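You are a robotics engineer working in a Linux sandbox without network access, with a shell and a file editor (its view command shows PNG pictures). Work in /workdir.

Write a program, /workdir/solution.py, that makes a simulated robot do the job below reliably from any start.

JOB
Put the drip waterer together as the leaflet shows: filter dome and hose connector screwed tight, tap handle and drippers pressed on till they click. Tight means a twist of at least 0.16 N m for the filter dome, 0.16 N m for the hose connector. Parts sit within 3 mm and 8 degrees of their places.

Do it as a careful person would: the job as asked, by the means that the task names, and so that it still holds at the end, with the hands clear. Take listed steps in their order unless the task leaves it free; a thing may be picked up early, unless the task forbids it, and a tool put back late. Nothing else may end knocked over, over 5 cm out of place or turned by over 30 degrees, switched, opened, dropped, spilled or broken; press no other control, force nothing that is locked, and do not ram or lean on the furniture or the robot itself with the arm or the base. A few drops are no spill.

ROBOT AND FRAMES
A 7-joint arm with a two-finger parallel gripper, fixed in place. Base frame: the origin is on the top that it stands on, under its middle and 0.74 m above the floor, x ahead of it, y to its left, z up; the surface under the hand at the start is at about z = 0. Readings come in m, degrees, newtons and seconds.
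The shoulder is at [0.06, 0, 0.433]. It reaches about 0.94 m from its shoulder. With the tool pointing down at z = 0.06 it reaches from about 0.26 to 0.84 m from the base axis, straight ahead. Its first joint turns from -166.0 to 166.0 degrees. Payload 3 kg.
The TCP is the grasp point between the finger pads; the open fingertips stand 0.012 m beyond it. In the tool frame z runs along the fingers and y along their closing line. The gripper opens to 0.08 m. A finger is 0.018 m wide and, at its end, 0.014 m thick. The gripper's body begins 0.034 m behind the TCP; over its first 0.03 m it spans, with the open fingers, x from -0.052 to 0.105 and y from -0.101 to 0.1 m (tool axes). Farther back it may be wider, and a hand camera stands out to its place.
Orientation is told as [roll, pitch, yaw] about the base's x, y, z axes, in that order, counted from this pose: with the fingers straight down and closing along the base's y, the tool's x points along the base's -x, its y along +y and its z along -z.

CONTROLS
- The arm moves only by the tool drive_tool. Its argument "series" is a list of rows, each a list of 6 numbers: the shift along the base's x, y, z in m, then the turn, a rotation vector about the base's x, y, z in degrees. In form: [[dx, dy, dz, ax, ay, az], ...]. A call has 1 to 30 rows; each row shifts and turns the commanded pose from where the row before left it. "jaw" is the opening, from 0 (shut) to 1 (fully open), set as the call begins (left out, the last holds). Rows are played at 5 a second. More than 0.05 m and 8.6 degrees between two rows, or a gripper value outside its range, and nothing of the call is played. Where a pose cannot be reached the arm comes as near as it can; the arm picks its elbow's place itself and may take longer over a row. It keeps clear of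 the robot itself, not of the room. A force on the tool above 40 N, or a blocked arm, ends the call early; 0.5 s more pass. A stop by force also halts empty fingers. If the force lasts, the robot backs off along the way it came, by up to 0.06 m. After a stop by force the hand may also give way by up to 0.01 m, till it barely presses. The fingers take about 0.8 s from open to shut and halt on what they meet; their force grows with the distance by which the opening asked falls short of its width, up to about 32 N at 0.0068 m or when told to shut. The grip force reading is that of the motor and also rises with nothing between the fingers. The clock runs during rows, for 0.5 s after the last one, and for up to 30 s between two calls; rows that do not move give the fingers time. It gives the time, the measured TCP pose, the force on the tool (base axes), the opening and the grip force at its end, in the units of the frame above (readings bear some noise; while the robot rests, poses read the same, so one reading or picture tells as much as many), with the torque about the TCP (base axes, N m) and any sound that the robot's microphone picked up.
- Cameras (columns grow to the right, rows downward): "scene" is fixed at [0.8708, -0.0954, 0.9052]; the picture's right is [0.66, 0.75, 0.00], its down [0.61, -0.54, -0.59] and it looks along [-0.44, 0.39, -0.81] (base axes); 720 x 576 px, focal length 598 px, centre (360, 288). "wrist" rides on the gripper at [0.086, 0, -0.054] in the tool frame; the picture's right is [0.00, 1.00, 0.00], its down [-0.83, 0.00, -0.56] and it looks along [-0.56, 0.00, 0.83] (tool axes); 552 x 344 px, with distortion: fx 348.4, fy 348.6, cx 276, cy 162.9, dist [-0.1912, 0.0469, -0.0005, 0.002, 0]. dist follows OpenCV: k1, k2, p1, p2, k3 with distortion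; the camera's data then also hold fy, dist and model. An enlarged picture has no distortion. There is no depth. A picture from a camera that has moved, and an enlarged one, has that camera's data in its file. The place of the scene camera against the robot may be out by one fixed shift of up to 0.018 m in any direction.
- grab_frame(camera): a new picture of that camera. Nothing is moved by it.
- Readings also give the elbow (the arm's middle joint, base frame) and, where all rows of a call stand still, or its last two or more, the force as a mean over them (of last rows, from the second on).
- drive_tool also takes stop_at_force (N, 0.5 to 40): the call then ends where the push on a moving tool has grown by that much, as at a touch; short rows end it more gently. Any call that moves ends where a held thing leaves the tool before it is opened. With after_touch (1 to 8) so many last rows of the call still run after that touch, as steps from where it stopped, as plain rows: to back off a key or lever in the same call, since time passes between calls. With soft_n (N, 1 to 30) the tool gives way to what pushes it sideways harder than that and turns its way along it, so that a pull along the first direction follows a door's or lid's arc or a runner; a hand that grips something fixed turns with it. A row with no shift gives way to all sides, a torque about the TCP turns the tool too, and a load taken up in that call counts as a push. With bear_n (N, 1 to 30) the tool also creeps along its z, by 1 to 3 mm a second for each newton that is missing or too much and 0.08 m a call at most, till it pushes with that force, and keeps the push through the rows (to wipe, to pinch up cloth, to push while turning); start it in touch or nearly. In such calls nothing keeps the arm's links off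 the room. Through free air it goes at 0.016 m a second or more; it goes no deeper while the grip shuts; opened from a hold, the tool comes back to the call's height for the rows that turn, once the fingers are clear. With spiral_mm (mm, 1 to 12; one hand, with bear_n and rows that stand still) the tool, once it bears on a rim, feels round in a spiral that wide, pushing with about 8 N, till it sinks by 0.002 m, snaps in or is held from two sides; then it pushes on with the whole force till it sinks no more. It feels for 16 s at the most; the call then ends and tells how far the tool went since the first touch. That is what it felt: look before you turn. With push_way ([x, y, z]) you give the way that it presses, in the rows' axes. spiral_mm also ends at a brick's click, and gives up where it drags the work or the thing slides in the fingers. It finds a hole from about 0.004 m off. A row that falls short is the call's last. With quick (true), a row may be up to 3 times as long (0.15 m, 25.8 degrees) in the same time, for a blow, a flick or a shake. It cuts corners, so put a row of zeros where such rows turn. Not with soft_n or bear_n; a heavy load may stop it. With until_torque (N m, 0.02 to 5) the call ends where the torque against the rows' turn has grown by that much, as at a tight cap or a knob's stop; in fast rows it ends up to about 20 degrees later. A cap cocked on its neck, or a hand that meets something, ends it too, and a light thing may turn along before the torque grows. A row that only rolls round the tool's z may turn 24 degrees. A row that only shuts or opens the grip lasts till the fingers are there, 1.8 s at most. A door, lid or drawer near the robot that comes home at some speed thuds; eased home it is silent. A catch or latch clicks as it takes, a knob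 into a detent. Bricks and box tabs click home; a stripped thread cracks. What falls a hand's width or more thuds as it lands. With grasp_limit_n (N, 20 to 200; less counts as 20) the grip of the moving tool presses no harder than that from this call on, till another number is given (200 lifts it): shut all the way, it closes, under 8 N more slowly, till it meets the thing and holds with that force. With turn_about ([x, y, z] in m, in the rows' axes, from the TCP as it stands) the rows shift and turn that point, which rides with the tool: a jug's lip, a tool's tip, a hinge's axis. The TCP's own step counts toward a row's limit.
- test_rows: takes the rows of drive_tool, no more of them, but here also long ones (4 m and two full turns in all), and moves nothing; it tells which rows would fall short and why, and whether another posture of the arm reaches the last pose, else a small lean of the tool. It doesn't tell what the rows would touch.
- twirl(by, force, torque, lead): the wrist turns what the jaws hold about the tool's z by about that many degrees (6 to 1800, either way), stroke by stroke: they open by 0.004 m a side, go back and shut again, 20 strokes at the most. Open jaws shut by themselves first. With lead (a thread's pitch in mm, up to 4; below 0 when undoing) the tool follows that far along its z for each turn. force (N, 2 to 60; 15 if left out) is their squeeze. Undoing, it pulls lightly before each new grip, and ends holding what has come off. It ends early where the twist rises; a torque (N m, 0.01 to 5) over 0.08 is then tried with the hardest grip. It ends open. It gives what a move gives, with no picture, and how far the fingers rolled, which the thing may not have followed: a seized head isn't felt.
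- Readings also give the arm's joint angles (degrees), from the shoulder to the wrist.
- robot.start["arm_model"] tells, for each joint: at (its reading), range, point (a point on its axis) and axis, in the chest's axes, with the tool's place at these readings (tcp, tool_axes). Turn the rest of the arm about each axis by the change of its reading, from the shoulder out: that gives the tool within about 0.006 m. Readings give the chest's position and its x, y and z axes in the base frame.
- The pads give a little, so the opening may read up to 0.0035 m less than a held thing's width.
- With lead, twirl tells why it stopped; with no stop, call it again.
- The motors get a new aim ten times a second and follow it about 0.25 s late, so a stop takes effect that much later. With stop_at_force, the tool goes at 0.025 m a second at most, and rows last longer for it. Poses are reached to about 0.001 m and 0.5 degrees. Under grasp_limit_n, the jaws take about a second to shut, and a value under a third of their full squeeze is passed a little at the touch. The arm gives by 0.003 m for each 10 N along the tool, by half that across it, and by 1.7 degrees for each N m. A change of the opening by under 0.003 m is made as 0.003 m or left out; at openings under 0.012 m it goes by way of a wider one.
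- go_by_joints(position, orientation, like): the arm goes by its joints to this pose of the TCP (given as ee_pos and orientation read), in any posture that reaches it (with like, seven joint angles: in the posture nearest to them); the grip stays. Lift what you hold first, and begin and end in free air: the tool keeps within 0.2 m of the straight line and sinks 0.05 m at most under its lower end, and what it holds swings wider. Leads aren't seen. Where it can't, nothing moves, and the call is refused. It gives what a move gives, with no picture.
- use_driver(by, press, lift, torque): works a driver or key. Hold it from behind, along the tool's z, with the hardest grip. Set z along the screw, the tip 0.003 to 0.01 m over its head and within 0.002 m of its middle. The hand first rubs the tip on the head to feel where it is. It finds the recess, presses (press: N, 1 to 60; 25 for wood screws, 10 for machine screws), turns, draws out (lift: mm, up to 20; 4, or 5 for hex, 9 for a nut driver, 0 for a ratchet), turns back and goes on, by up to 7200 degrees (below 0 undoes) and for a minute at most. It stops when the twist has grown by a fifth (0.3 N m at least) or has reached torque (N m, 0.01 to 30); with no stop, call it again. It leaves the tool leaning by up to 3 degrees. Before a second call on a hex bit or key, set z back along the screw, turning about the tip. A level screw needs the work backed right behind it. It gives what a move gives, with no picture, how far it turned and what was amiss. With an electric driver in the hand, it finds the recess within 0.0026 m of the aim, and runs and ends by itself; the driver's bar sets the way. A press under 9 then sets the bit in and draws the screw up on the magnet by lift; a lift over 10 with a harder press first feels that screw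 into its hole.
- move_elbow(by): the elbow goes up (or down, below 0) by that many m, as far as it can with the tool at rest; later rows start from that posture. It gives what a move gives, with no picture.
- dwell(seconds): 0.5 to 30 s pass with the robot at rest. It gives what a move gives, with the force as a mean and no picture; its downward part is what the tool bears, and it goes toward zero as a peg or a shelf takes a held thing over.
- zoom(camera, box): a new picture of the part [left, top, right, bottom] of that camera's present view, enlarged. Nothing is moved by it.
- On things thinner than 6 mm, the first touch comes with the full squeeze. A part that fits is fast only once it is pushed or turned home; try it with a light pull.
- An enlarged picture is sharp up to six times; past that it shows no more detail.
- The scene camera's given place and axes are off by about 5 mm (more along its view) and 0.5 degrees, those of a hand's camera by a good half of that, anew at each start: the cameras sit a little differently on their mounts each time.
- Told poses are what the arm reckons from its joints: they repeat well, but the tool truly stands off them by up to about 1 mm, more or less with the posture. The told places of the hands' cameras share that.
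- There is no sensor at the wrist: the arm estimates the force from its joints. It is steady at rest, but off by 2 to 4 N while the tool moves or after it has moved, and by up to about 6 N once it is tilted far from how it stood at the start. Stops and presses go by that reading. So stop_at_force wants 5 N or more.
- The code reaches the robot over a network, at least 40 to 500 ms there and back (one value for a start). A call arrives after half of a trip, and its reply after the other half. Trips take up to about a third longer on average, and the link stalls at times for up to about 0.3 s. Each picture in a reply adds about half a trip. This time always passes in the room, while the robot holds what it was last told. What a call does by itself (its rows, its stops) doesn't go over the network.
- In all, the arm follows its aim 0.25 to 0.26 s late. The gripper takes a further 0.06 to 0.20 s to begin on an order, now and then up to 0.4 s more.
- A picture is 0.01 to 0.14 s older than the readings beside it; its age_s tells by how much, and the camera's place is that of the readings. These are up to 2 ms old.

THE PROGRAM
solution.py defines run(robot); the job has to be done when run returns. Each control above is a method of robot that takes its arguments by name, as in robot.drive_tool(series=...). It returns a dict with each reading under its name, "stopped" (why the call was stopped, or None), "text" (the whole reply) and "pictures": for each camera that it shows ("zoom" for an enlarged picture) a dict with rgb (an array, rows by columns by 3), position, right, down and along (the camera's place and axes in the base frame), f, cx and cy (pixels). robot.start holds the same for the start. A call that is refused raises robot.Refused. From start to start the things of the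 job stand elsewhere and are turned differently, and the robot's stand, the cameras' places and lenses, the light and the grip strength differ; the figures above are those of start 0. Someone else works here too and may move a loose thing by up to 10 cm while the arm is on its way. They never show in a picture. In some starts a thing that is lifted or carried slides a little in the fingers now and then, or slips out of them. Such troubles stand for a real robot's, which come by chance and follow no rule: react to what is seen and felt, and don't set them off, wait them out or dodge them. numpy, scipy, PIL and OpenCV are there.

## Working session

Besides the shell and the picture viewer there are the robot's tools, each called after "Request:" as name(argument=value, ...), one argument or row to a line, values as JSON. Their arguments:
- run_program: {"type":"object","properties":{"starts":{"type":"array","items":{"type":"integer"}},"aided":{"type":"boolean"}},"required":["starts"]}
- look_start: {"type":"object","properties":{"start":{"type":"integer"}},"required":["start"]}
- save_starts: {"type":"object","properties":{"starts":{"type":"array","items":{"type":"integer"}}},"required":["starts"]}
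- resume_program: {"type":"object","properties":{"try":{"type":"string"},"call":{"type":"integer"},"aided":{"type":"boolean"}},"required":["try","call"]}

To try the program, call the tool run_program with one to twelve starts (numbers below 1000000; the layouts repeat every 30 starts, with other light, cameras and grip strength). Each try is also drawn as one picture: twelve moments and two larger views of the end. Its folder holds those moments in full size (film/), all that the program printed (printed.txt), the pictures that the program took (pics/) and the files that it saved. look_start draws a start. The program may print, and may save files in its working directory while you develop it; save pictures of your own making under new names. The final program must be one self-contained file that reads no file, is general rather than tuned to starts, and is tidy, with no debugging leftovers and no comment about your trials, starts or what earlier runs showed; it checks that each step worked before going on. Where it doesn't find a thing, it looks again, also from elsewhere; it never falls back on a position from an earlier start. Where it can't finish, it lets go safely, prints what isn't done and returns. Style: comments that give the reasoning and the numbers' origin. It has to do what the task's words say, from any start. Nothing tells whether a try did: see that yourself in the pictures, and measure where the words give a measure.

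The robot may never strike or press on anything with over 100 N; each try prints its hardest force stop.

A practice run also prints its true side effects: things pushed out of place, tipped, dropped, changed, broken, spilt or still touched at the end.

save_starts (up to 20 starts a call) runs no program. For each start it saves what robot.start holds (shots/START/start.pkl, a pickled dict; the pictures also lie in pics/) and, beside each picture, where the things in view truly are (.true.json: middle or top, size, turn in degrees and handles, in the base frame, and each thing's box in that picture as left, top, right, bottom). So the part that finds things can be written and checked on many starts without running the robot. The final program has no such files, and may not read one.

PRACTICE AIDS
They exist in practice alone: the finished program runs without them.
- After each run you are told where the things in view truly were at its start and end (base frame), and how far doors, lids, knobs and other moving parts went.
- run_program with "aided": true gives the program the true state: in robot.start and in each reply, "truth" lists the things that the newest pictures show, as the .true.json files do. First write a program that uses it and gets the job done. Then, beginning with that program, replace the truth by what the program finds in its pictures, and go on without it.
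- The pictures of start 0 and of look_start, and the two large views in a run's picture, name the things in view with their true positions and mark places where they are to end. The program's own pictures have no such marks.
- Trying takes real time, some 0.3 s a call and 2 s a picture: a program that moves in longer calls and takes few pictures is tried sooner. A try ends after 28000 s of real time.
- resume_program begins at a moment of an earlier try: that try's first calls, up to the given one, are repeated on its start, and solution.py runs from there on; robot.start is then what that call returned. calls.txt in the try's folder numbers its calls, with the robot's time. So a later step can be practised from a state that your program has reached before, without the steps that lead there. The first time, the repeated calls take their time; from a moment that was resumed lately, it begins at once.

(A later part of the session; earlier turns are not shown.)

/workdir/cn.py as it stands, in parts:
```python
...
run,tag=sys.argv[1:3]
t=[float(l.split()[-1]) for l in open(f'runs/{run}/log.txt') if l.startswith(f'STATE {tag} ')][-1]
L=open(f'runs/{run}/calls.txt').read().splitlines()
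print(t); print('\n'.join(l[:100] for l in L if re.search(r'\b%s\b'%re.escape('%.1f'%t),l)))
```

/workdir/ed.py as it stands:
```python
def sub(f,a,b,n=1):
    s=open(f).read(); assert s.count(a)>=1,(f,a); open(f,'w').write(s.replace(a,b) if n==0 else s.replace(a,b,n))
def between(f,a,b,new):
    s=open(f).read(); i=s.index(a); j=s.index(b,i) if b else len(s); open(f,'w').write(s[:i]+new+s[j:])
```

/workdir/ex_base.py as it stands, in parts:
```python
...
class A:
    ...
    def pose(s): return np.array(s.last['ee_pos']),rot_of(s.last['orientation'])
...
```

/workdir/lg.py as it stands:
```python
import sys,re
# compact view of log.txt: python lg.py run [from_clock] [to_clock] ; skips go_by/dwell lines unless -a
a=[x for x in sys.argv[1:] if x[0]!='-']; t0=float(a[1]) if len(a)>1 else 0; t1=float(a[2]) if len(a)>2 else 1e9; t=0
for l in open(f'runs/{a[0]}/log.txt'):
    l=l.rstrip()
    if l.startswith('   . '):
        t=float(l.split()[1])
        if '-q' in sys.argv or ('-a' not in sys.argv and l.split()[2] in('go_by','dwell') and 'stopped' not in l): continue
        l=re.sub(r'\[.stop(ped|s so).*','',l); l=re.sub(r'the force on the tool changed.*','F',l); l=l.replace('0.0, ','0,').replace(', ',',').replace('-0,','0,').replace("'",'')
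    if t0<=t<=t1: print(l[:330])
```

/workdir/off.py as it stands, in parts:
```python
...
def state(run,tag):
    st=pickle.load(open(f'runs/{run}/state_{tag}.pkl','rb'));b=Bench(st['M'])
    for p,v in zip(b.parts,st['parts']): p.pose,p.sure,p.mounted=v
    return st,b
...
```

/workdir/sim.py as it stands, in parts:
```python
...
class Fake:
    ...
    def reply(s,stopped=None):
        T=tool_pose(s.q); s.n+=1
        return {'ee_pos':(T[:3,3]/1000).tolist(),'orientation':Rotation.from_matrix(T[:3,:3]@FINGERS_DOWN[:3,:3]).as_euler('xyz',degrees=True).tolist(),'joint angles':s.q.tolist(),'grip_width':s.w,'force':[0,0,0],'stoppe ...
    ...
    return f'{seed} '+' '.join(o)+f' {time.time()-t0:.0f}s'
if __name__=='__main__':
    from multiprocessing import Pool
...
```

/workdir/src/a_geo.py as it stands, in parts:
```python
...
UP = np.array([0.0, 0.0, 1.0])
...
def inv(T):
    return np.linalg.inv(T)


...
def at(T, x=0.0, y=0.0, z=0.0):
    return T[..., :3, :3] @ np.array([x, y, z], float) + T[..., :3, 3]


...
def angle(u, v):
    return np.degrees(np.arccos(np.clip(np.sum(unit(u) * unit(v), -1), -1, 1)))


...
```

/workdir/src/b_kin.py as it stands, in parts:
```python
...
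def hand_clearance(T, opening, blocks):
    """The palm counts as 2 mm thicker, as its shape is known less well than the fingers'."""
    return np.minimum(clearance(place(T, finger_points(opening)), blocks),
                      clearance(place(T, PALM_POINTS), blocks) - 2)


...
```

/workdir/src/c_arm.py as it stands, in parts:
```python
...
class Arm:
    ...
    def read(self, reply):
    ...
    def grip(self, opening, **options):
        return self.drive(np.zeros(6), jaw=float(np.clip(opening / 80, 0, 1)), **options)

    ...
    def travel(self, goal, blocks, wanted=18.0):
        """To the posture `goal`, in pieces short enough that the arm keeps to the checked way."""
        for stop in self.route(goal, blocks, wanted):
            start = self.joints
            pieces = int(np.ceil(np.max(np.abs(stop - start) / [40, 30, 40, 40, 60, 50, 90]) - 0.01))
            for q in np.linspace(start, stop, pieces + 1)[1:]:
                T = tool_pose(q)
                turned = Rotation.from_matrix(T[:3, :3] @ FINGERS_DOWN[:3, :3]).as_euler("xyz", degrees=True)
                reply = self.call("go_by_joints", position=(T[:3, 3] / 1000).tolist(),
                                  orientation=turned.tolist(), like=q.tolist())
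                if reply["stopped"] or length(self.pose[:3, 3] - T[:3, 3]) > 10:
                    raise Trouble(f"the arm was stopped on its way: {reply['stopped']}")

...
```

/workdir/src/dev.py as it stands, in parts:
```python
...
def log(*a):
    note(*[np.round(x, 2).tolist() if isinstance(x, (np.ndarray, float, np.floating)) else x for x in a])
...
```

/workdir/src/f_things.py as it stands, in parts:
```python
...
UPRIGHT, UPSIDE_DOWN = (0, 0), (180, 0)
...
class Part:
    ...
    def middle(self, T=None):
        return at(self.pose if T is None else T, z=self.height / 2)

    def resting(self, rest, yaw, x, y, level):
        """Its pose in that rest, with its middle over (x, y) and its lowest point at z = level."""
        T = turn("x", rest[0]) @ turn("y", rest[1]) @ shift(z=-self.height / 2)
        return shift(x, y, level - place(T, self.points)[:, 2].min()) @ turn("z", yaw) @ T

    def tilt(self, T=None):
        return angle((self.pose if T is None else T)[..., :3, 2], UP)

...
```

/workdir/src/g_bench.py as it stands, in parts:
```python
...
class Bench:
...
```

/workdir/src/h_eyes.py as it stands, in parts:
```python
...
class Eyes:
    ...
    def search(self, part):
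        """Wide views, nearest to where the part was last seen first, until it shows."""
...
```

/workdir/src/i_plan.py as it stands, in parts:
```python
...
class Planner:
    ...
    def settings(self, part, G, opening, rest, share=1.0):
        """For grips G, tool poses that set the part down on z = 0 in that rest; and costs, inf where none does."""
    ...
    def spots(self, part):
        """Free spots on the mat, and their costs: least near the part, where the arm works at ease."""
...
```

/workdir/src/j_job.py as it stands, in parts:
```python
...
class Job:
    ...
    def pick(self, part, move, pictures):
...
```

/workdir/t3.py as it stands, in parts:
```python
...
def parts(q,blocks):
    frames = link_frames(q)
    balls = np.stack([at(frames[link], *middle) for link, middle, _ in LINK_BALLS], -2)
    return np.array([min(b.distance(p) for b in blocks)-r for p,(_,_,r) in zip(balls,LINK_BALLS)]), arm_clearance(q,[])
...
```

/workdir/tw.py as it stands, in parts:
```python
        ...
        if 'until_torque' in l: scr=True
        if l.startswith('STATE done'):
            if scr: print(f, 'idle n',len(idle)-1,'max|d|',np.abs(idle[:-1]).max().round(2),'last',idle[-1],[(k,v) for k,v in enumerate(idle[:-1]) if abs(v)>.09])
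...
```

```bash
cd /workdir; cat > tb.py <<'EOF'
import sys,re,itertools
# tb.py RUN... -> chaos/trouble story, repeats folded
for run in sys.argv[1:]:
    ev=[];t=0
    for l in open(f'runs/{run}/log.txt'):
        if l.startswith('   . '): t=float(l.split()[1])
        elif l.startswith(('CHAOS','TROUBLE','FAILED','STATE done')):
            l=l.strip()
            if l=='TROUBLE drop': continue
            l=re.sub(r'\.\d+','',l).replace('TROUBLE the ','').replace('TROUBLE ','').replace('STATE ','').replace(', ',',')
            l=re.sub(r' clock.*','',l); l=re.sub(r'(sealing|filter|hose|tap) ','',l); l=l.replace(' dripper','').replace('arm was stopped on its way: ','')[:48]
            ev.append((l,t))
    print(run+':',' | '.join(f'{k}@{g[0][1]:.0f}'+(f' x{len(g)}' if len(g)>1 else '') for k,g in ((k,list(g)) for k,g in itertools.groupby(ev,lambda e:e[0]))))
EOF
python tb.py 025_start10 025_start11 025_start30 025_start31 025_start32 025_start39
```

```text
025_start10: CHAOS ring [2,0,128] 0@95 | ring is nowhere to be seen@168 x11 | FAILED the ring could not be fitted@814 | done1@817 | CHAOS cartridge [-284,-11,86] 12@850 | cartridge is nowhere to be seen@913 x5 | cartridge does not stay standing@1406 | cartridge has slipped out@1562 | cartridge does not stay standing@1808 x3 | the held thing left the tool; the commanded pose@2324 | FAILED the cartridge could not be fitted@2324 | done2@2334 | CHAOS dome [-329,29,103] 0@2365 | dome does not stay standing@2583 x2 | the held thing left the tool; the commanded pose@2903 | dome does not stay standing@3143 x7 | the held thing left the tool; the commanded pose@4654 | FAILED the dome could not be fitted@4654 | done3@4663 | CHAOS connector [-60,-214,73] 53@4704 | connector has slipped out@4803 x2 | done4@5166 | CHAOS handle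 [57,-162,84] 43@5203 | there is no way to set the handle down@5246 x11 | FAILED the handle could not be fitted@5272 | done5@5290 | CHAOS red [446,35,95] 15@5318 | done6@5422 | CHAOS black [246,72,91] 32@5451 | done7@5587 | CHAOS green [373,-86,92] 44@5619 | done8@5714 | CHAOS white [350,54,59] 5@5742 | done9@5836
025_start11: CHAOS ring [-136,53,104] 0@142 | done1@231 | CHAOS cartridge [-144,54,131] 0@262 | cartridge does not stay standing@547 | done2@803 | CHAOS dome [0,118,132] 3@835 | done3@1112 | CHAOS connector [-46,-148,98] 31@1150 | done4@1434 | CHAOS handle [-58,-109,148] 0@1477 | done5@1593 | CHAOS red [298,114,73] 26@1665 | done6@1769 | CHAOS black [288,103,73] 30@1800 | done7@1912 | CHAOS green [485,134,214] 29@1944 | green is nowhere to be seen@2004 x11 | FAILED the green could not be fitted@2600 | done8@2602 | CHAOS white [330,124,80] 27@2648 | done9@2763
025_start30: CHAOS ring [-42,0,127] 0@84 | ring is nowhere to be seen@161 x11 | FAILED the ring could not be fitted@869 | done1@872 | CHAOS cartridge [-302,120,97] 0@904 | the held thing left the tool; the commanded pose@946 | cartridge could not be measured@1035 x10 | FAILED the cartridge could not be fitted@2026 | done2@2031 | CHAOS dome [-329,116,103] 0@2069 | dome does not stay standing@2303 x11 | FAILED the dome could not be fitted@4545 | done3@4552 | the held thing left the tool; the commanded pose@4581 | CHAOS connector [-42,-135,135] 36@4626 | connector could not be measured@4729 | done4@4919 | CHAOS handle [190,-111,107] 48@4951 | done5@5062 | CHAOS red [124,-106,50] 47@5096 | done6@5172 | CHAOS black [218,3,89] 1@5201 | done7@5306 | the held thing left the tool; the commanded pose@5346 | green can't be reached@5361 x11 | FAILED the green could not be fitted@5481 | done8@5490 | CHAOS white [171,-89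,169] 21@5530 | done9@5680
025_start31: done1@99 | CHAOS cartridge [-194,72,147] 0@130 | done2@206 | CHAOS dome [-181,63,139] 4@237 | dome is nowhere to be seen@309 x11 | FAILED the dome could not be fitted@1288 | done3@1290 | go_by_joints was refused: it found no way there;@1317 x2 | no clear way to the next pose@1351 | go_by_joints was refused: it found no way there;@1370 | CHAOS connector [-310,-82,62] 55@1416 | done4@1641 | CHAOS handle [-175,-17,143] 7@1720 | done5@1878 | CHAOS red [45,0,94] 10@1961 | red is nowhere to be seen@2061 x11 | FAILED the red could not be fitted@3012 | done6@3015 | CHAOS black [302,121,113] 35@3056 | done7@3168 | CHAOS green [-31,117,78] 0@3197 | done8@3304 | CHAOS white [153,1,125] 10@3378 | fingers met something before the white@3417 | done9@3573
025_start32: CHAOS ring [3,0,98] 0@78 | ring is nowhere to be seen@144 x11 | FAILED the ring could not be fitted@731 | done1@733 | CHAOS cartridge [-119,117,72] 0@807 | cartridge does not stay standing@1027 x11 | FAILED the cartridge could not be fitted@3257 | done2@3264 | CHAOS dome [-330,116,101] 3@3295 | dome does not stay standing@3497 x11 | FAILED the dome could not be fitted@5502 | done3@5509 | CHAOS connector [65,-109,58] 55@5542 | done4@5767 | things have moved round the handle@5782 | CHAOS handle [90,-104,52] 28@5816 | done5@5912 | CHAOS red [123,-108,50] 53@5947 | done6@6013 | CHAOS black [80,0,94] 0@6073 | black is nowhere to be seen@6135 x11 | FAILED the black could not be fitted@6702 | done7@6704 | CHAOS green [120,-102,48] 0@6742 | done8@6847 | CHAOS white [124,-108,50] 53@6881 | done9@6949
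025_start39: CHAOS ring [-138,56,104] 0@71 | there is no way to set the ring down@106 x11 | FAILED the ring could not be fitted@118 | done1@133 | the held thing left the tool; the commanded pose@154 | cartridge could not be measured@212 x11 | FAILED the cartridge could not be fitted@651 | done2@656 | CHAOS dome [-20,0,159] 0@681 | the force on the tool passed its limit at 40 N (@739 | dome could not be measured@802 | the force on the tool passed its limit at 50 N (@821 | the force on the tool passed its limit at 40 N (@823 | dome could not be measured@891 x3 | dome can't be reached@1118 x4 | FAILED the dome could not be fitted@1155 | done3@1163 | CHAOS connector [96,-81,101] 53@1193 | connector was missed@1271 x2 | the held thing left the tool; the commanded pose@1362 | connector is nowhere to be seen@1413 x8 | FAILED the connector could not be fitted@1783 | done4@1785 | CHAOS handle [240,-103,52] 7@1815 | done5@1899 | CHAOS red [45,1,94] 9@1957 | red is nowhere to be seen@2013 | red could not be measured@2142 | red is nowhere to be seen@2264 | red could not be measured@2390 | red is nowhere to be seen@2542 x2 | red could not be measured@2795 | red is nowhere to be seen@2851 | red could not be measured@2975 | red is nowhere to be seen@3064 x2 | FAILED the red could not be fitted@3121 | done6@3123 | things have moved round the black@3137 | CHAOS black [256,79,102] 46@3162 | the held thing left the tool; the commanded pose@3197 | done7@3296 | CHAOS green [-177,113,108] 0@3319 | done8@3426 | CHAOS white [367,75,142] 10@3451 | white can't be reached@3472 | white could not be measured@3532 | white can't be reached@3567 x3 | white could not be measured@3697 | white can't be reached@3750 | white could not be measured@3810 x3 | white can't be reached@3988 | FAILED the white could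 not be fitted@3988 | done9@3996
```

```bash
cd /workdir && cat > sl.py <<'EOF'
import sys,re,glob,numpy as np
# real slip-outs: time and way since the grip, where it was next located
for f in sorted(sum((glob.glob(f'runs/{p}*/log.txt') for p in sys.argv[1:]),[])):
    L=open(f).read().splitlines(); picks=0; out=[]
    for i,l in enumerate(L):
        if l.startswith('take '): name=' '.join(l.split()[1:3])
        if l.startswith('   . '):
            t=float(l.split()[1]); p=np.array(eval(re.search(r'(\[[^\]]*\]) \[[^\]]*\] F',l).group(1)))
            if "grasp_limit_n" in l and L[i-1].startswith('pick error'): t0,p0,picks,n=t,p,picks+1,0; tl,pl=t,p
            elif picks:
                n+=1
                if 'held thing left' in l:
                    nxt=next((m for m in L[i:] if m.startswith(('located','FAILED'))),'')
                    q=re.search(r'\[.*\]',nxt); d='' if not q else np.round(np.array(eval(q.group(0)))-p).tolist()
                    out.append(f'{name[:12]} {l.split()[2]} dt {tl-t0:.1f}-{t-t0:.1f} way {np.linalg.norm(pl-p0):.0f}-{np.linalg.norm(p-p0):.0f} z{p[2]:.0f} -> {d} {nxt.split("tilt")[-1][:5]}')
                tl,pl=t,p
    print(f.split('/')[1],picks,'picks'); [print('    ',o) for o in out]
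EOF
python sl.py 020 021 022 025
```

```text
020_start0 3 picks
020_start1 17 picks
021_start0 21 picks
021_start2 18 picks
021_start3 18 picks
     red dripper go_by dt 3.5-6.7 way 50-50 z74 -> [55.0, -2.0, -55.0]  89.9
021_start4 5 picks
021_start5 19 picks
021_start6 21 picks
     hose connect go_by dt 2.5-4.4 way 20-49 z72 -> [-2.0, -28.0, -58.0]  108.
022_start4 18 picks
022_start5 18 picks
022_start6 22 picks
     tap handle go_by dt 2.5-5.2 way 20-50 z74 -> [-5.0, 8.0, -58.0]  97.6
     black drippe go_by dt 9.1-10.5 way 104-66 z56 -> [-6.0, 4.0, -38.0]  87.2
     white drippe drive dt 0.0-1.6 way 0-20 z44 -> [-13.0, 2.0, -25.0]  87.0
022_start7 17 picks
022_start8 18 picks
022_start9 6 picks
     sealing ring go_by dt 3.5-5.6 way 49-124 z102 -> [7.0, -9.0, -82.0]  20.1
     filter dome go_by dt 2.2-4.0 way 20-163 z124 -> [-7.0, 46.0, -91.0]  93.0
025_start10 115 picks
     filter cartr drive dt 0.0-1.9 way 0-23 z71 -> [1.0, -0.0, -40.0]  0.12
     filter cartr go_by dt 2.6-5.4 way 21-26 z73 ->  FAILE
     filter dome go_by dt 2.6-5.4 way 20-58 z100 -> [-3.0, 4.0, -62.0]  0.08
     filter dome go_by dt 4.0-4.8 way 50-50 z98 ->  FAILE
     hose connect drive dt 0.0-1.5 way 0-19 z50 -> [3.0, 14.0, -29.0]  106.
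     hose connect drive dt 0.0-1.3 way 0-20 z51 -> [5.0, 16.0, -29.0]  107.
025_start11 34 picks
025_start30 87 picks
     filter cartr go_by dt 6.0-7.8 way 90-135 z90 ->  FAILE
     hose connect go_by dt 2.5-6.4 way 20-80 z104 -> [41.0, -12.0, -83.0]  107.
     green drippe go_by dt 5.6-7.1 way 169-154 z178 -> [84.0, -32.0, -166.0]  90.4
     white drippe go_by dt 10.7-12.6 way 252-296 z170 -> [-17.0, 24.0, -150.0]  86.4
025_start31 24 picks
025_start32 150 picks
025_start39 23 picks
     filter cartr go_by dt 2.1-3.5 way 20-59 z107 ->  FAILE
     hose connect go_by dt 2.2-3.8 way 19-144 z100 ->  FAILE
     black drippe go_by dt 6.2-8.0 way 121-164 z106 -> [-10.0, -20.0, -88.0]  89.5
```

```bash
cd /workdir && cat > at.py <<'EOF'
import sys,re,glob
# at.py RUN clock [n] -> names of dbg pictures and log lines (no moves) just after that clock
run,t0=sys.argv[1],float(sys.argv[2]); n=int(sys.argv[3]) if len(sys.argv)>3 else 14; t=0
for l in open(f'runs/{run}/log.txt'):
    if l.startswith('   . '): t=float(l.split()[1])
    elif t>=t0 and n: print(f'{t:.0f}',l.rstrip().replace(', ',',')[:140]); n-=1
EOF
python at.py 025_start30 940 16; echo; python at.py 025_start39 150 14; echo;  python at.py 025_start39 1200 26; head -3 runs/025_start39/calls.txt; ls runs/025_start39/pics | sed -n '1,6p'; ls runs/025_start39/pics | wc -l
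```

```text
941 in hand filter cartridge 0.73 [-0.65,-0.24,0.77,-0.0,-0.0,0.0]
946 TROUBLE the arm was stopped on its way: the held thing left the tool; the commanded pose is now the measured one
960    moved: filter cartridge [261.64,429.92,85.02] [277.27,224.54,32.0] 0.55
968    guess filter cartridge 0.5 [0.04,0.1] [273.58,213.99,32.05] 0.0
968    guess filter cartridge 0.44 [0.12,0.01] [275.26,233.64,31.98] 0.01
1035 TROUBLE the filter cartridge could not be measured
1144 TROUBLE the filter cartridge could not be measured
1253 TROUBLE the filter cartridge could not be measured
1362 TROUBLE the filter cartridge could not be measured
1473 TROUBLE the filter cartridge could not be measured
1585 TROUBLE the filter cartridge could not be measured
1696 TROUBLE the filter cartridge could not be measured
1806 TROUBLE the filter cartridge could not be measured
1916 TROUBLE the filter cartridge could not be measured
2026 TROUBLE the filter cartridge could not be measured
2026 FAILED the filter cartridge could not be fitted

153 in hand filter cartridge 0.88 [-0.78,0.83,-0.43,-0.0,0.0,-0.0]
154 TROUBLE the arm was stopped on its way: the held thing left the tool; the commanded pose is now the measured one
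173    moved: filter cartridge [110.67,308.43,91.1] [409.82,192.52,32.0] 0.82
180    guess filter cartridge 0.83 [0.24,0.04] [408.57,188.66,31.89] 0.04
190    guess filter cartridge 0.83 [0.23,0.04] [408.69,188.38,31.92] 0.05
201    guess filter cartridge 0.82 [0.25,0.05] [408.97,189.51,31.83] 0.05
212    guess filter cartridge 0.83 [0.21,0.05] [408.92,188.78,31.93] 0.04
212 TROUBLE the filter cartridge could not be measured
224    guess filter cartridge 0.83 [0.24,0.04] [408.57,188.54,31.95] 0.04
235    guess filter cartridge 0.83 [0.23,0.05] [408.8,188.45,31.89] 0.01
246    guess filter cartridge 0.83 [0.2,0.06] [409.19,189.24,31.88] 0.02
257    guess filter cartridge 0.83 [0.21,0.04] [408.64,188.78,31.95] 0.02
257 TROUBLE the filter cartridge could not be measured
269    guess filter cartridge 0.83 [0.22,0.04] [409.22,188.5,31.92] 0.04

1204    gone: filter cartridge
1204    moved: filter cartridge [409.84,192.42,32.0] [503.73,240.38,20.0] 0.62
1204    moved: hose connector [442.75,231.63,101.08] [500.23,244.07,21.29] 0.67
1212    guess hose connector 0.88 [0.87,0.74] [501.06,242.15,21.42] 106.86
1212    guess hose connector 0.69 [0.31,0.17] [499.81,238.85,21.2] 108.63
1212    guess hose connector 0.68 [0.36,0.22] [505.94,236.58,29.43] 0.03
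1212    guess hose connector 0.67 [0.28,0.22] [508.63,245.87,17.13] 107.96
1212    guess hose connector 0.65 [0.17,0.23] [511.16,237.66,20.7] 113.46
1212 located hose connector [501.06,242.15,21.42] tilt 106.86 heading 123.51
1212 take hose connector x (109,0) 10.86 0.97 0
1219 recheck [0.92,0.66,0.76] [-0.1,-0.46,-0.37,0.46,-0.43,-0.18]
1223 pick error [0.44,-0.83,-0.34,-0.02,-0.12,0.02]
1227 in hand hose connector 0.81 [-1.06,0.09,0.36,0.0,0.0,0.0]
1227 route room [-7.77,22.53]
1238 in hand hose connector 0.7 [-1.38,0.81,0.42,-0.0,0.0,-0.0]
1238    gone: filter cartridge
1242 put 7.41 108.92
1248    moved: filter cartridge [503.73,240.38,20.0] [416.35,231.27,32.0] 0.48
1252    guess hose connector 0.88 [0.91,0.79] [427.09,206.94,21.29] 107.41
1252    guess hose connector 0.81 [0.43,0.2] [425.43,214.63,29.78] 0.01
1252    guess hose connector 0.71 [0.35,0.21] [423.54,207.95,21.57] 111.9
1252    guess hose connector 0.69 [0.3,0.13] [432.2,211.35,21.76] 108.33
1252    guess hose connector 0.66 [0.29,0.26] [430.05,219.83,21.43] 110.15
1252 located hose connector [427.09,206.94,21.29] tilt 107.41 heading -76.27
1252 take hose connector x (109,0) 3.41 0.91 36
1264 recheck [0.93,0.84,0.92] [0.4,0.22,-0.13,-0.08,-0.13,-0.16]
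1 3.5 s go_by_joints
2 4.3 s drive_tool
3 4.3 s zoom
000_scene.json
000_scene.png
000_wrist.json
000_wrist.png
003_zoom.json
003_zoom.png
2466
```

```bash
cd /workdir && cat > zp.py <<'EOF'
import sys,glob,cv2,numpy as np,json
# zp.py RUN t0 t1 [step] [cols] [RUN2 ...] -> montage of the zoom pictures taken between those clocks
def pics(run,t0,t1):
    out=[]
    for l in open(f'runs/{run}/calls.txt'):
        a=l.split()
        if len(a)>3 and a[3]=='zoom' and t0<=float(a[1])<=t1:
            f=glob.glob(f'runs/{run}/pics/{int(a[0]):03d}_zoom.png')
            if f: out.append((f[0],a[1]))
    return out
if __name__=='__main__':
    ims=[]
    for spec in sys.argv[1:]:
        a=spec.split(':'); P=pics(a[0],float(a[1]),float(a[2]))[::int(a[3]) if len(a)>3 else 1]
        for f,t in P:
            im=cv2.resize(cv2.imread(f),(400,250),interpolation=cv2.INTER_AREA); cv2.putText(im,a[0][-7:]+' '+t,(3,14),0,.45,(0,255,255),1); ims.append(im)
    c=4 if len(ims)>9 else 3
    ims+= [ims[0]*0]*(-len(ims)%c); print(len(ims))
    cv2.imwrite('v/a.png',np.vstack([np.hstack(ims[i:i+c]) for i in range(0,len(ims),c)]))
EOF
python zp.py 025_start30:946:966 025_start39:154:178
```

```text
3
```

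View /workdir/v/a.png

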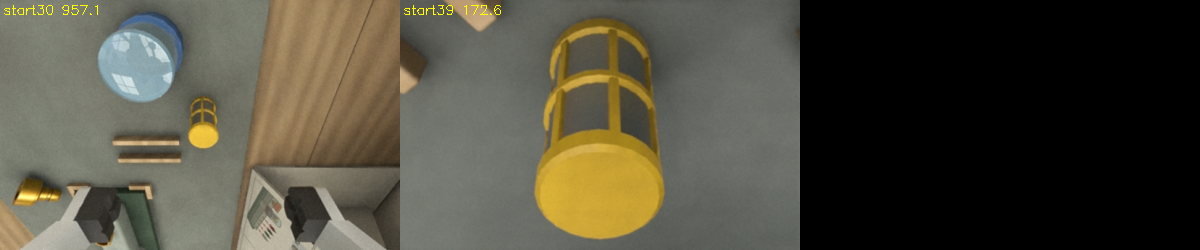

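```bash
cd /workdir && grep zoom runs/025_start39/calls.txt | head -24 | awk '{printf "%s ",$1}'; echo; ls runs/025_start39/pics | grep zoom.png | sed 's/_zoom.png//' | sort -n | head -24 | tr '\n' ' '; echo; grep -c zoom runs/025_start39/calls.txt; ls runs/025_start39/pics | grep -c zoom.png; cat runs/025_start39/pics/003_zoom.json | cut -c1-600
```

```text
3 4 8 12 16 20 23 26 27 30 31 34 35 39 40 43 44 47 48 52 53 56 57 61 
003 004 009 014 019 024 027 031 032 035 036 040 041 046 047 050 051 055 056 061 062 065 066 071 
1231
1231
{"position": [0.2828, 0.1451, 0.3557], "right": [-0.8663, 0.4996, 0.0043], "down": [0.4581, 0.7907, 0.4062], "along": [0.1996, 0.3539, -0.9138], "f": 289.1, "cx": 278.6, "cy": 162.9, "age_s": 0.028}
```

```bash
cd /workdir && cat > /tmp/e8.py <<'EOF'
from ed import *
between('zp.py','def pics','if __name__','''def pics(run,t0,t1):
    F=sorted(glob.glob(f'runs/{run}/pics/*_zoom.png'),key=lambda f:int(f.split('/')[-1].split('_')[0]))
    T=[l.split()[1] for l in open(f'runs/{run}/calls.txt') if l.split()[3:4]==['zoom']][-len(F):]
    return [(f,t) for f,t in zip(F,T) if t0<=float(t)<=t1]
''')
EOF
python /tmp/e8.py; python zp.py 025_start30:946:968 025_start39:154:178
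```

```text
12
```

View /workdir/v/a.png

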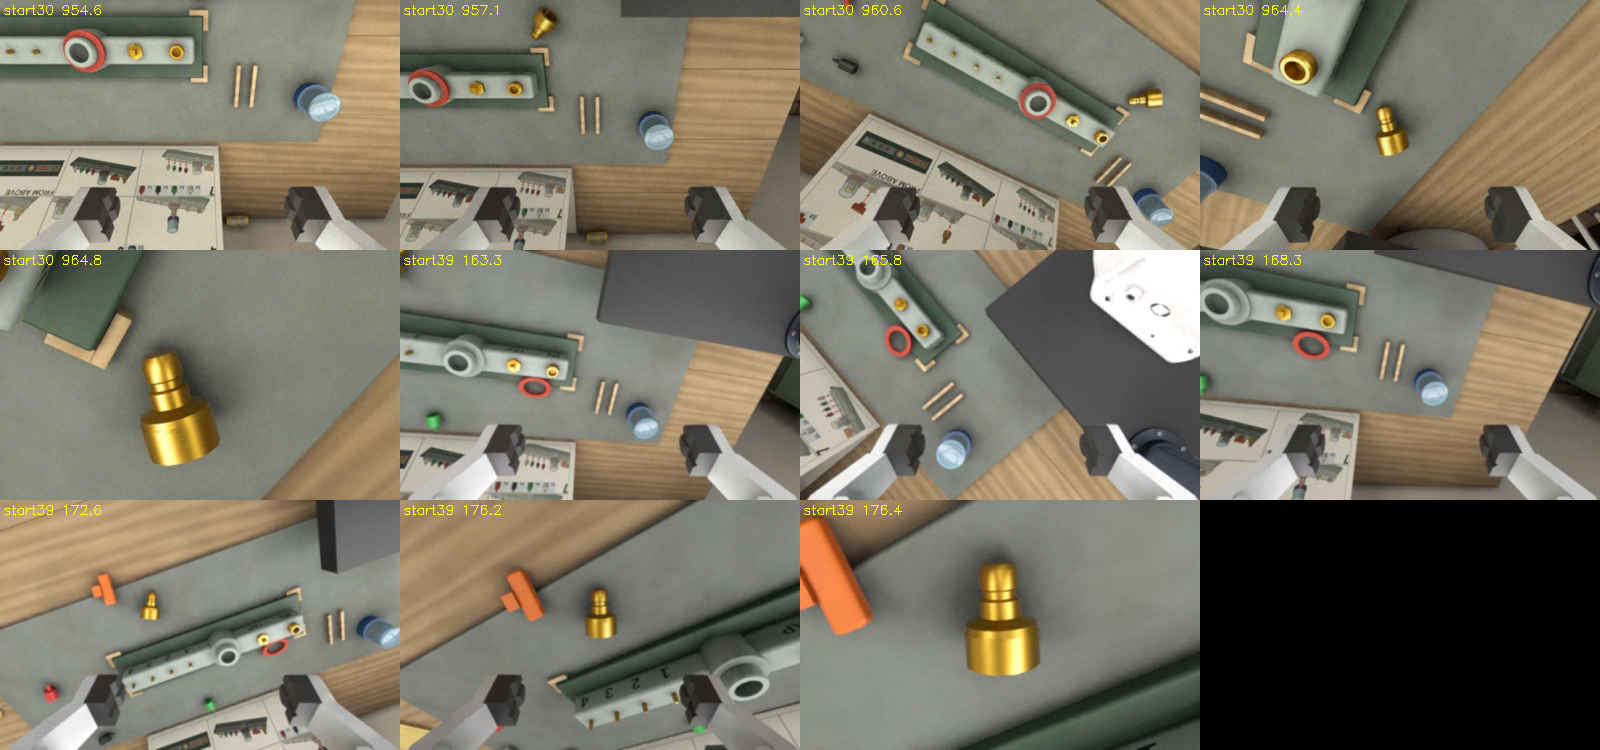

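```bash
cd /workdir
cat > /tmp/sp.py <<'EOF'
import re,glob,numpy as np
D=[];Z=[]
for f in glob.glob('runs/022_start*/log.txt'):
    prev=None; w=0
    for l in open(f):
        if not l.startswith('   . '): prev=None if l.startswith(('take','in hand','located','recheck')) else prev; continue
        t=float(l.split()[1]); m=re.search(r'(\[[^\]]*\]) (\[[^\]]*\]) F.* w ([\d.]+) ([\d.]+)',l); p=np.array(eval(m.group(1)))
        if 'go_by' in l and prev and prev[2]: D.append((np.linalg.norm(p-prev[1]),t-prev[0]))
        if 'go_by' in l and float(m.group(4))>10: Z.append(p[2])
        prev=(t,p,'go_by' in l)
D=np.array(D)
for a,b in ((0,20),(20,40),(40,70),(70,110),(110,160),(160,250),(250,500)):
    k=(D[:,0]>=a)&(D[:,0]<b); print(a,b,k.sum(),np.percentile(D[k,1],[5,50,95]).round(1))
print('held z',np.percentile(Z,[10,25,50,75,90,99]))
EOF
python /tmp/sp.py; python at.py 025_start10 5225 12; echo; python at.py 025_start39 72 12; echo; python at.py 025_start11 263 40 | grep -v guess | head -24
```

```text
0 20 32 [1.6 2.5 3.1]
20 40 137 [0.9 1.2 2.6]
40 70 88 [1.  1.6 2.8]
70 110 77 [1.3 1.8 2.8]
110 160 74 [1.5 2.  2.8]
160 250 55 [1.5 1.9 2.8]
250 500 14 [1.6 2.2 2.8]
held z [ 53.52   77.125  98.    125.    151.14  209.943]
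5226    guess tap handle 0.95 [0.99,1.0] [238.11,-90.67,14.05] 179.82
5226    guess tap handle 0.9 [0.41,0.55] [234.84,-84.11,7.42] 97.26
5226    guess tap handle 0.72 [0.27,0.17] [239.29,-90.3,15.44] 37.41
5226    guess tap handle 0.68 [0.27,0.09] [242.22,-87.18,14.11] 0.02
5226    guess tap handle 0.67 [0.27,0.12] [241.95,-90.38,16.04] 37.87
5226 located tap handle [238.11,-90.67,14.05] tilt 179.82 heading -72.85
5226 take tap handle x (97,0) 31.82 3.72 0
5237 recheck [1.0,1.0,1.0] [0.15,0.36,-0.03,-0.13,-0.02,0.03]
5242 pick error [-0.31,-0.46,0.25,0.22,0.0,-0.0]
5246 in hand tap handle 1.0 [-0.06,0.18,0.3,-0.01,0.02,0.0]
5246 TROUBLE there is no way to set the tap handle down
5251 TROUBLE there is no way to set the tap handle down

74 TROUBLE drop
82    moved: sealing ring [216.37,350.65,94.07] [221.99,353.71,20.5] 0.71
91    guess sealing ring 0.72 [0.97,0.98] [220.95,353.65,23.66] 17.99
91    guess sealing ring 0.68 [0.98,0.97] [220.92,353.68,23.59] 17.97
91 located sealing ring [220.95,353.65,23.66] tilt 17.99 heading 89.78
91 take sealing ring x (0,0) 13.99 1.59 0
99 recheck [0.97,0.98,0.96] [-0.43,-0.29,-0.27,-0.07,0.21,0.76]
103 pick error [0.31,0.24,0.54,-0.08,0.24,0.17]
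106 in hand sealing ring 0.98 [0.49,-0.08,-0.4,-0.03,-3.35,-0.44]
106 TROUBLE there is no way to set the sealing ring down
109 TROUBLE there is no way to set the sealing ring down
110 TROUBLE there is no way to set the sealing ring down

265 TROUBLE drop
280    moved: filter cartridge [364.44,506.5,115.74] [372.44,511.32,32.0] 0.46
287    gone: filter cartridge
287    moved: filter cartridge [365.55,497.37,32.0] [406.88,506.46,20.0] 0.82
294 located filter cartridge [406.36,506.98,20.03] tilt 89.67 heading -0.13
294 take filter cartridge x (90,0) 1.67 0.66 0
301 recheck [0.82,0.61,1.0] [-0.04,-0.43,-0.39,0.42,-0.21,0.03]
306 pick error [-0.62,0.79,-0.25,-0.09,-0.07,0.31]
310 in hand filter cartridge 0.91 [-0.08,0.44,-0.41,-0.0,0.0,0.0]
320 in hand filter cartridge 0.96 [-0.06,-0.97,0.4,0.0,-0.0,-0.0]
325 put 7.67 89.76
336 located filter cartridge [424.69,357.48,19.62] tilt 90.31 heading -40.24
336 take filter cartridge x (90,0) 1.69 0.7 0
343 recheck [0.68,1.0,0.7] [-0.08,0.23,0.1,0.63,-0.51,0.01]
348 pick error [0.46,-0.55,0.4,0.19,0.03,0.04]
352 in hand filter cartridge 0.99 [-0.2,-0.5,-0.02,-0.0,0.0,0.0]
362 in hand filter cartridge 0.9 [-0.0,1.55,0.29,-0.0,0.02,-0.0]
367 put 7.37 90.22
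378 located filter cartridge [429.42,278.38,19.42] tilt 89.17 heading -19.82
378 take filter cartridge x (90,0) 2.83 0.8 0
387 recheck [0.76,0.72,1.0] [-0.27,0.02,0.4,-0.26,0.9,0.03]
392 pick error [-0.53,-0.79,0.07,-0.04,0.34,-0.36]
396 in hand filter cartridge 1.0 [0.01,-0.46,-0.44,0.0,-0.01,0.0]
407 in hand filter cartridge 0.92 [-0.27,1.39,0.61,-0.0,0.02,-0.0]
```

```bash
cd /workdir && cat > ld.py <<'EOF'
# offline: exec(open('ld.py').read()); job=load('025_start10','failed4')
import sys; _a=sys.argv; sys.argv=['x']
exec(open('sim.py').read().split("if __name__")[0]); sys.argv=_a
np.set_printoptions(suppress=True,precision=1,linewidth=200)
def load(run,tag,q=None):
    st=pickle.load(open(f'runs/{run}/state_{tag}.pkl','rb'))
    R=Fake(pickle.load(open('shots/0/start.pkl','rb')))
    if q is not None: R.q=np.array(q,float)
    job=Job(R); job.arm.read(R.reply()); b=job.bench=job.eyes.bench=Bench(st['M']); job.planner=Planner(job.arm,b)
    job.eyes.correction,job.eyes.mat=st['corr'],st['mat']
    for p,v in zip(b.parts,st['parts']): p.pose,p.sure,p.mounted=v
    if st['held'] is not None: b.held=b.parts[st['held']]; job.hold=b.held.holds[st['hold']]; b.grip=st['grip']
    return job
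def who(T,opening,blocks):
    r=[(round(float(hand_clearance(T,opening,[b])),1),at(b.pose).round().tolist(),b.half.tolist()) for b in blocks]; return sorted(r)[:2]
EOF
cat > /tmp/d6.py <<'EOF'
exec(open('ld.py').read())
job=load('025_start10','failed4'); b=job.bench; P=job.planner; part=b.held
print([(p.name[:9],p.mounted,round(p.sure,2),at(inv(b.manifold),*p.middle()).round().tolist()) for p in b.parts])
print(b.grip)
for rest in part.rests:
    (pose,),(c,)=P.settings(part,b.grip[None],job.hold.opening,rest); print(rest,c,angle(pose[:3,2],-UP),part.tilt(pose@inv(b.grip)))
print(P.spots(part))
T=part.resting((97,0),0,450,0,8)
for rest in (None,UPRIGHT): print(P.pick(part,T,rest,0))
EOF
OMP_NUM_THREADS=1 python /tmp/d6.py | cut -c1-400
```

```text
[('sealing r', False, 0.0, [-19.0, -0.0, 118.0]), ('filter ca', False, np.float64(0.96), [-329.0, 117.0, 32.0]), ('filter do', False, np.float64(0.98), [272.0, -79.0, 38.0]), ('hose conn', True, 1.0, [-145.0, 0.0, 72.0]), ('tap handl', False, 1.0, [-8.0, -206.0, 34.0]), ('red dripp', False, np.float64(0.93), [449.0, 37.0, 10.0]), ('black dri', False, np.float64(0.85), [304.0, 32.0, 18.0]), ('green
[[-0.   1.  -0.  -0.2]
 [-0.8 -0.  -0.5  5. ]
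 [-0.5  0.   0.8 12.5]
 [ 0.   0.   0.   1. ]]
(0, 0) inf 180.0 31.980450294394124
(97, 0) 1.3056142335867191 33.01955080334263 114.99999963948629
(180, 0) 0.6960838205041837 31.980450294394114 179.9995993854231
(0, 37) inf 180.0 31.980450294394124
(array([[ 493.5,  111.4,    8. ],
       [ 451. ,  153.8,    8. ],
       [ 535.9,   69. ,    8. ],
       [ 408.6,  196.2,    8. ],
       [ 401.6, -107.9,    8. ],
       [ 366.1,  238.6,    8. ],
       [ 578.3,   26.5,    8. ],
       [ 359.1,  -65.4,    8. ],
       [ 444. , -150.3,    8. ],
       [ 620.8,  -15.9,    8. ]]), array([1.5, 1.5, 1.5, 1.6, 1.6, 1.7, 1.8, 1.9, 2.1, 2.1]))
None
None
```

```bash
cd /workdir && python lg.py 025_start39 681 742 | grep -v "jaw: 1.0\|guess" | cut -c1-170 | tail -32; python zp.py 025_start39:683:722:2 025_start39:742:760:2
```

```text
   . 682.0 drive [0,0,0,0,0,0] {jaw: 0.7237500000000001} [318.5,310.3,159.3] [-0.1,0.1,90.0] F [0.9,-0.4,0.2] T [-0.07,0.05,0.1] w 58.0 0.1
   . 683.8 drive [0,0,0,0,0,0] {jaw: 0} [318.5,310.3,159.2] [-0.1,0.1,90.0] F [0.8,-0.5,0.2] T [-0.07,0.04,0.1] w 0.0 23.7
TROUBLE drop
   . 685.1 drive [0,0,0,0,0,0.0] {jaw: 0.6625} [318.5,310.2,159.2] [-0.1,0.1,90.0] F [0.9,-0.4,0.3] T [-0.07,0.05,0.1] w 53.3 0.0
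   . 687.9 drive [0,0,30,0,0,0.0] {stop_at_force: 25} [318.7,310.7,188.7] [-0.1,0.1,89.9] F [-0.1,0.4,-0.4] T [0.06,-0.04,-0.03] w 53.3 0.2
   moved: filter dome [318.62, 310.42, 148.79] [319.3, 365.95, 32.44] 0.57
   moved: filter cartridge [410.16, 191.35, 32.0] [380.81, 223.72, 32.0] 0.56
   gone: filter dome
   gone: filter cartridge
   moved: filter cartridge [380.81, 223.72, 32.0] [410.18, 192.77, 32.0] 0.82
   gone: filter dome
   moved: filter dome [311.91, 378.68, 32.44] [400.65, 271.75, 38.0] 0.52
   gone: filter dome
   moved: filter dome [400.65, 271.75, 38.0] [349.09, 364.29, 32.44] 0.51
   moved: filter dome [349.09, 364.29, 32.44] [314.63, 379.11, 32.44] 0.62
   gone: filter dome
   moved: filter dome [314.63, 379.11, 32.44] [398.75, 271.43, 38.0] 0.52
   gone: filter dome
   moved: filter dome [398.75, 271.43, 38.0] [349.82, 364.21, 32.44] 0.49
TROUBLE the arm was stopped on its way: the force on the tool passed its limit at 40 N (the readings are from after the stop); the commanded pose is now the measured one
   . 739.8 drive [0,0,0,0,0,0.0] {stop_at_force: 25} [331.3,362.5,137.4] [-0.4,-0.3,0.5] F [-0.2,0.6,0.0] T [0.02,-0.09,0.04] w 79.9 0.1
   gone: filter cartridge
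   gone: filter dome
   gone: hose connector
12
```

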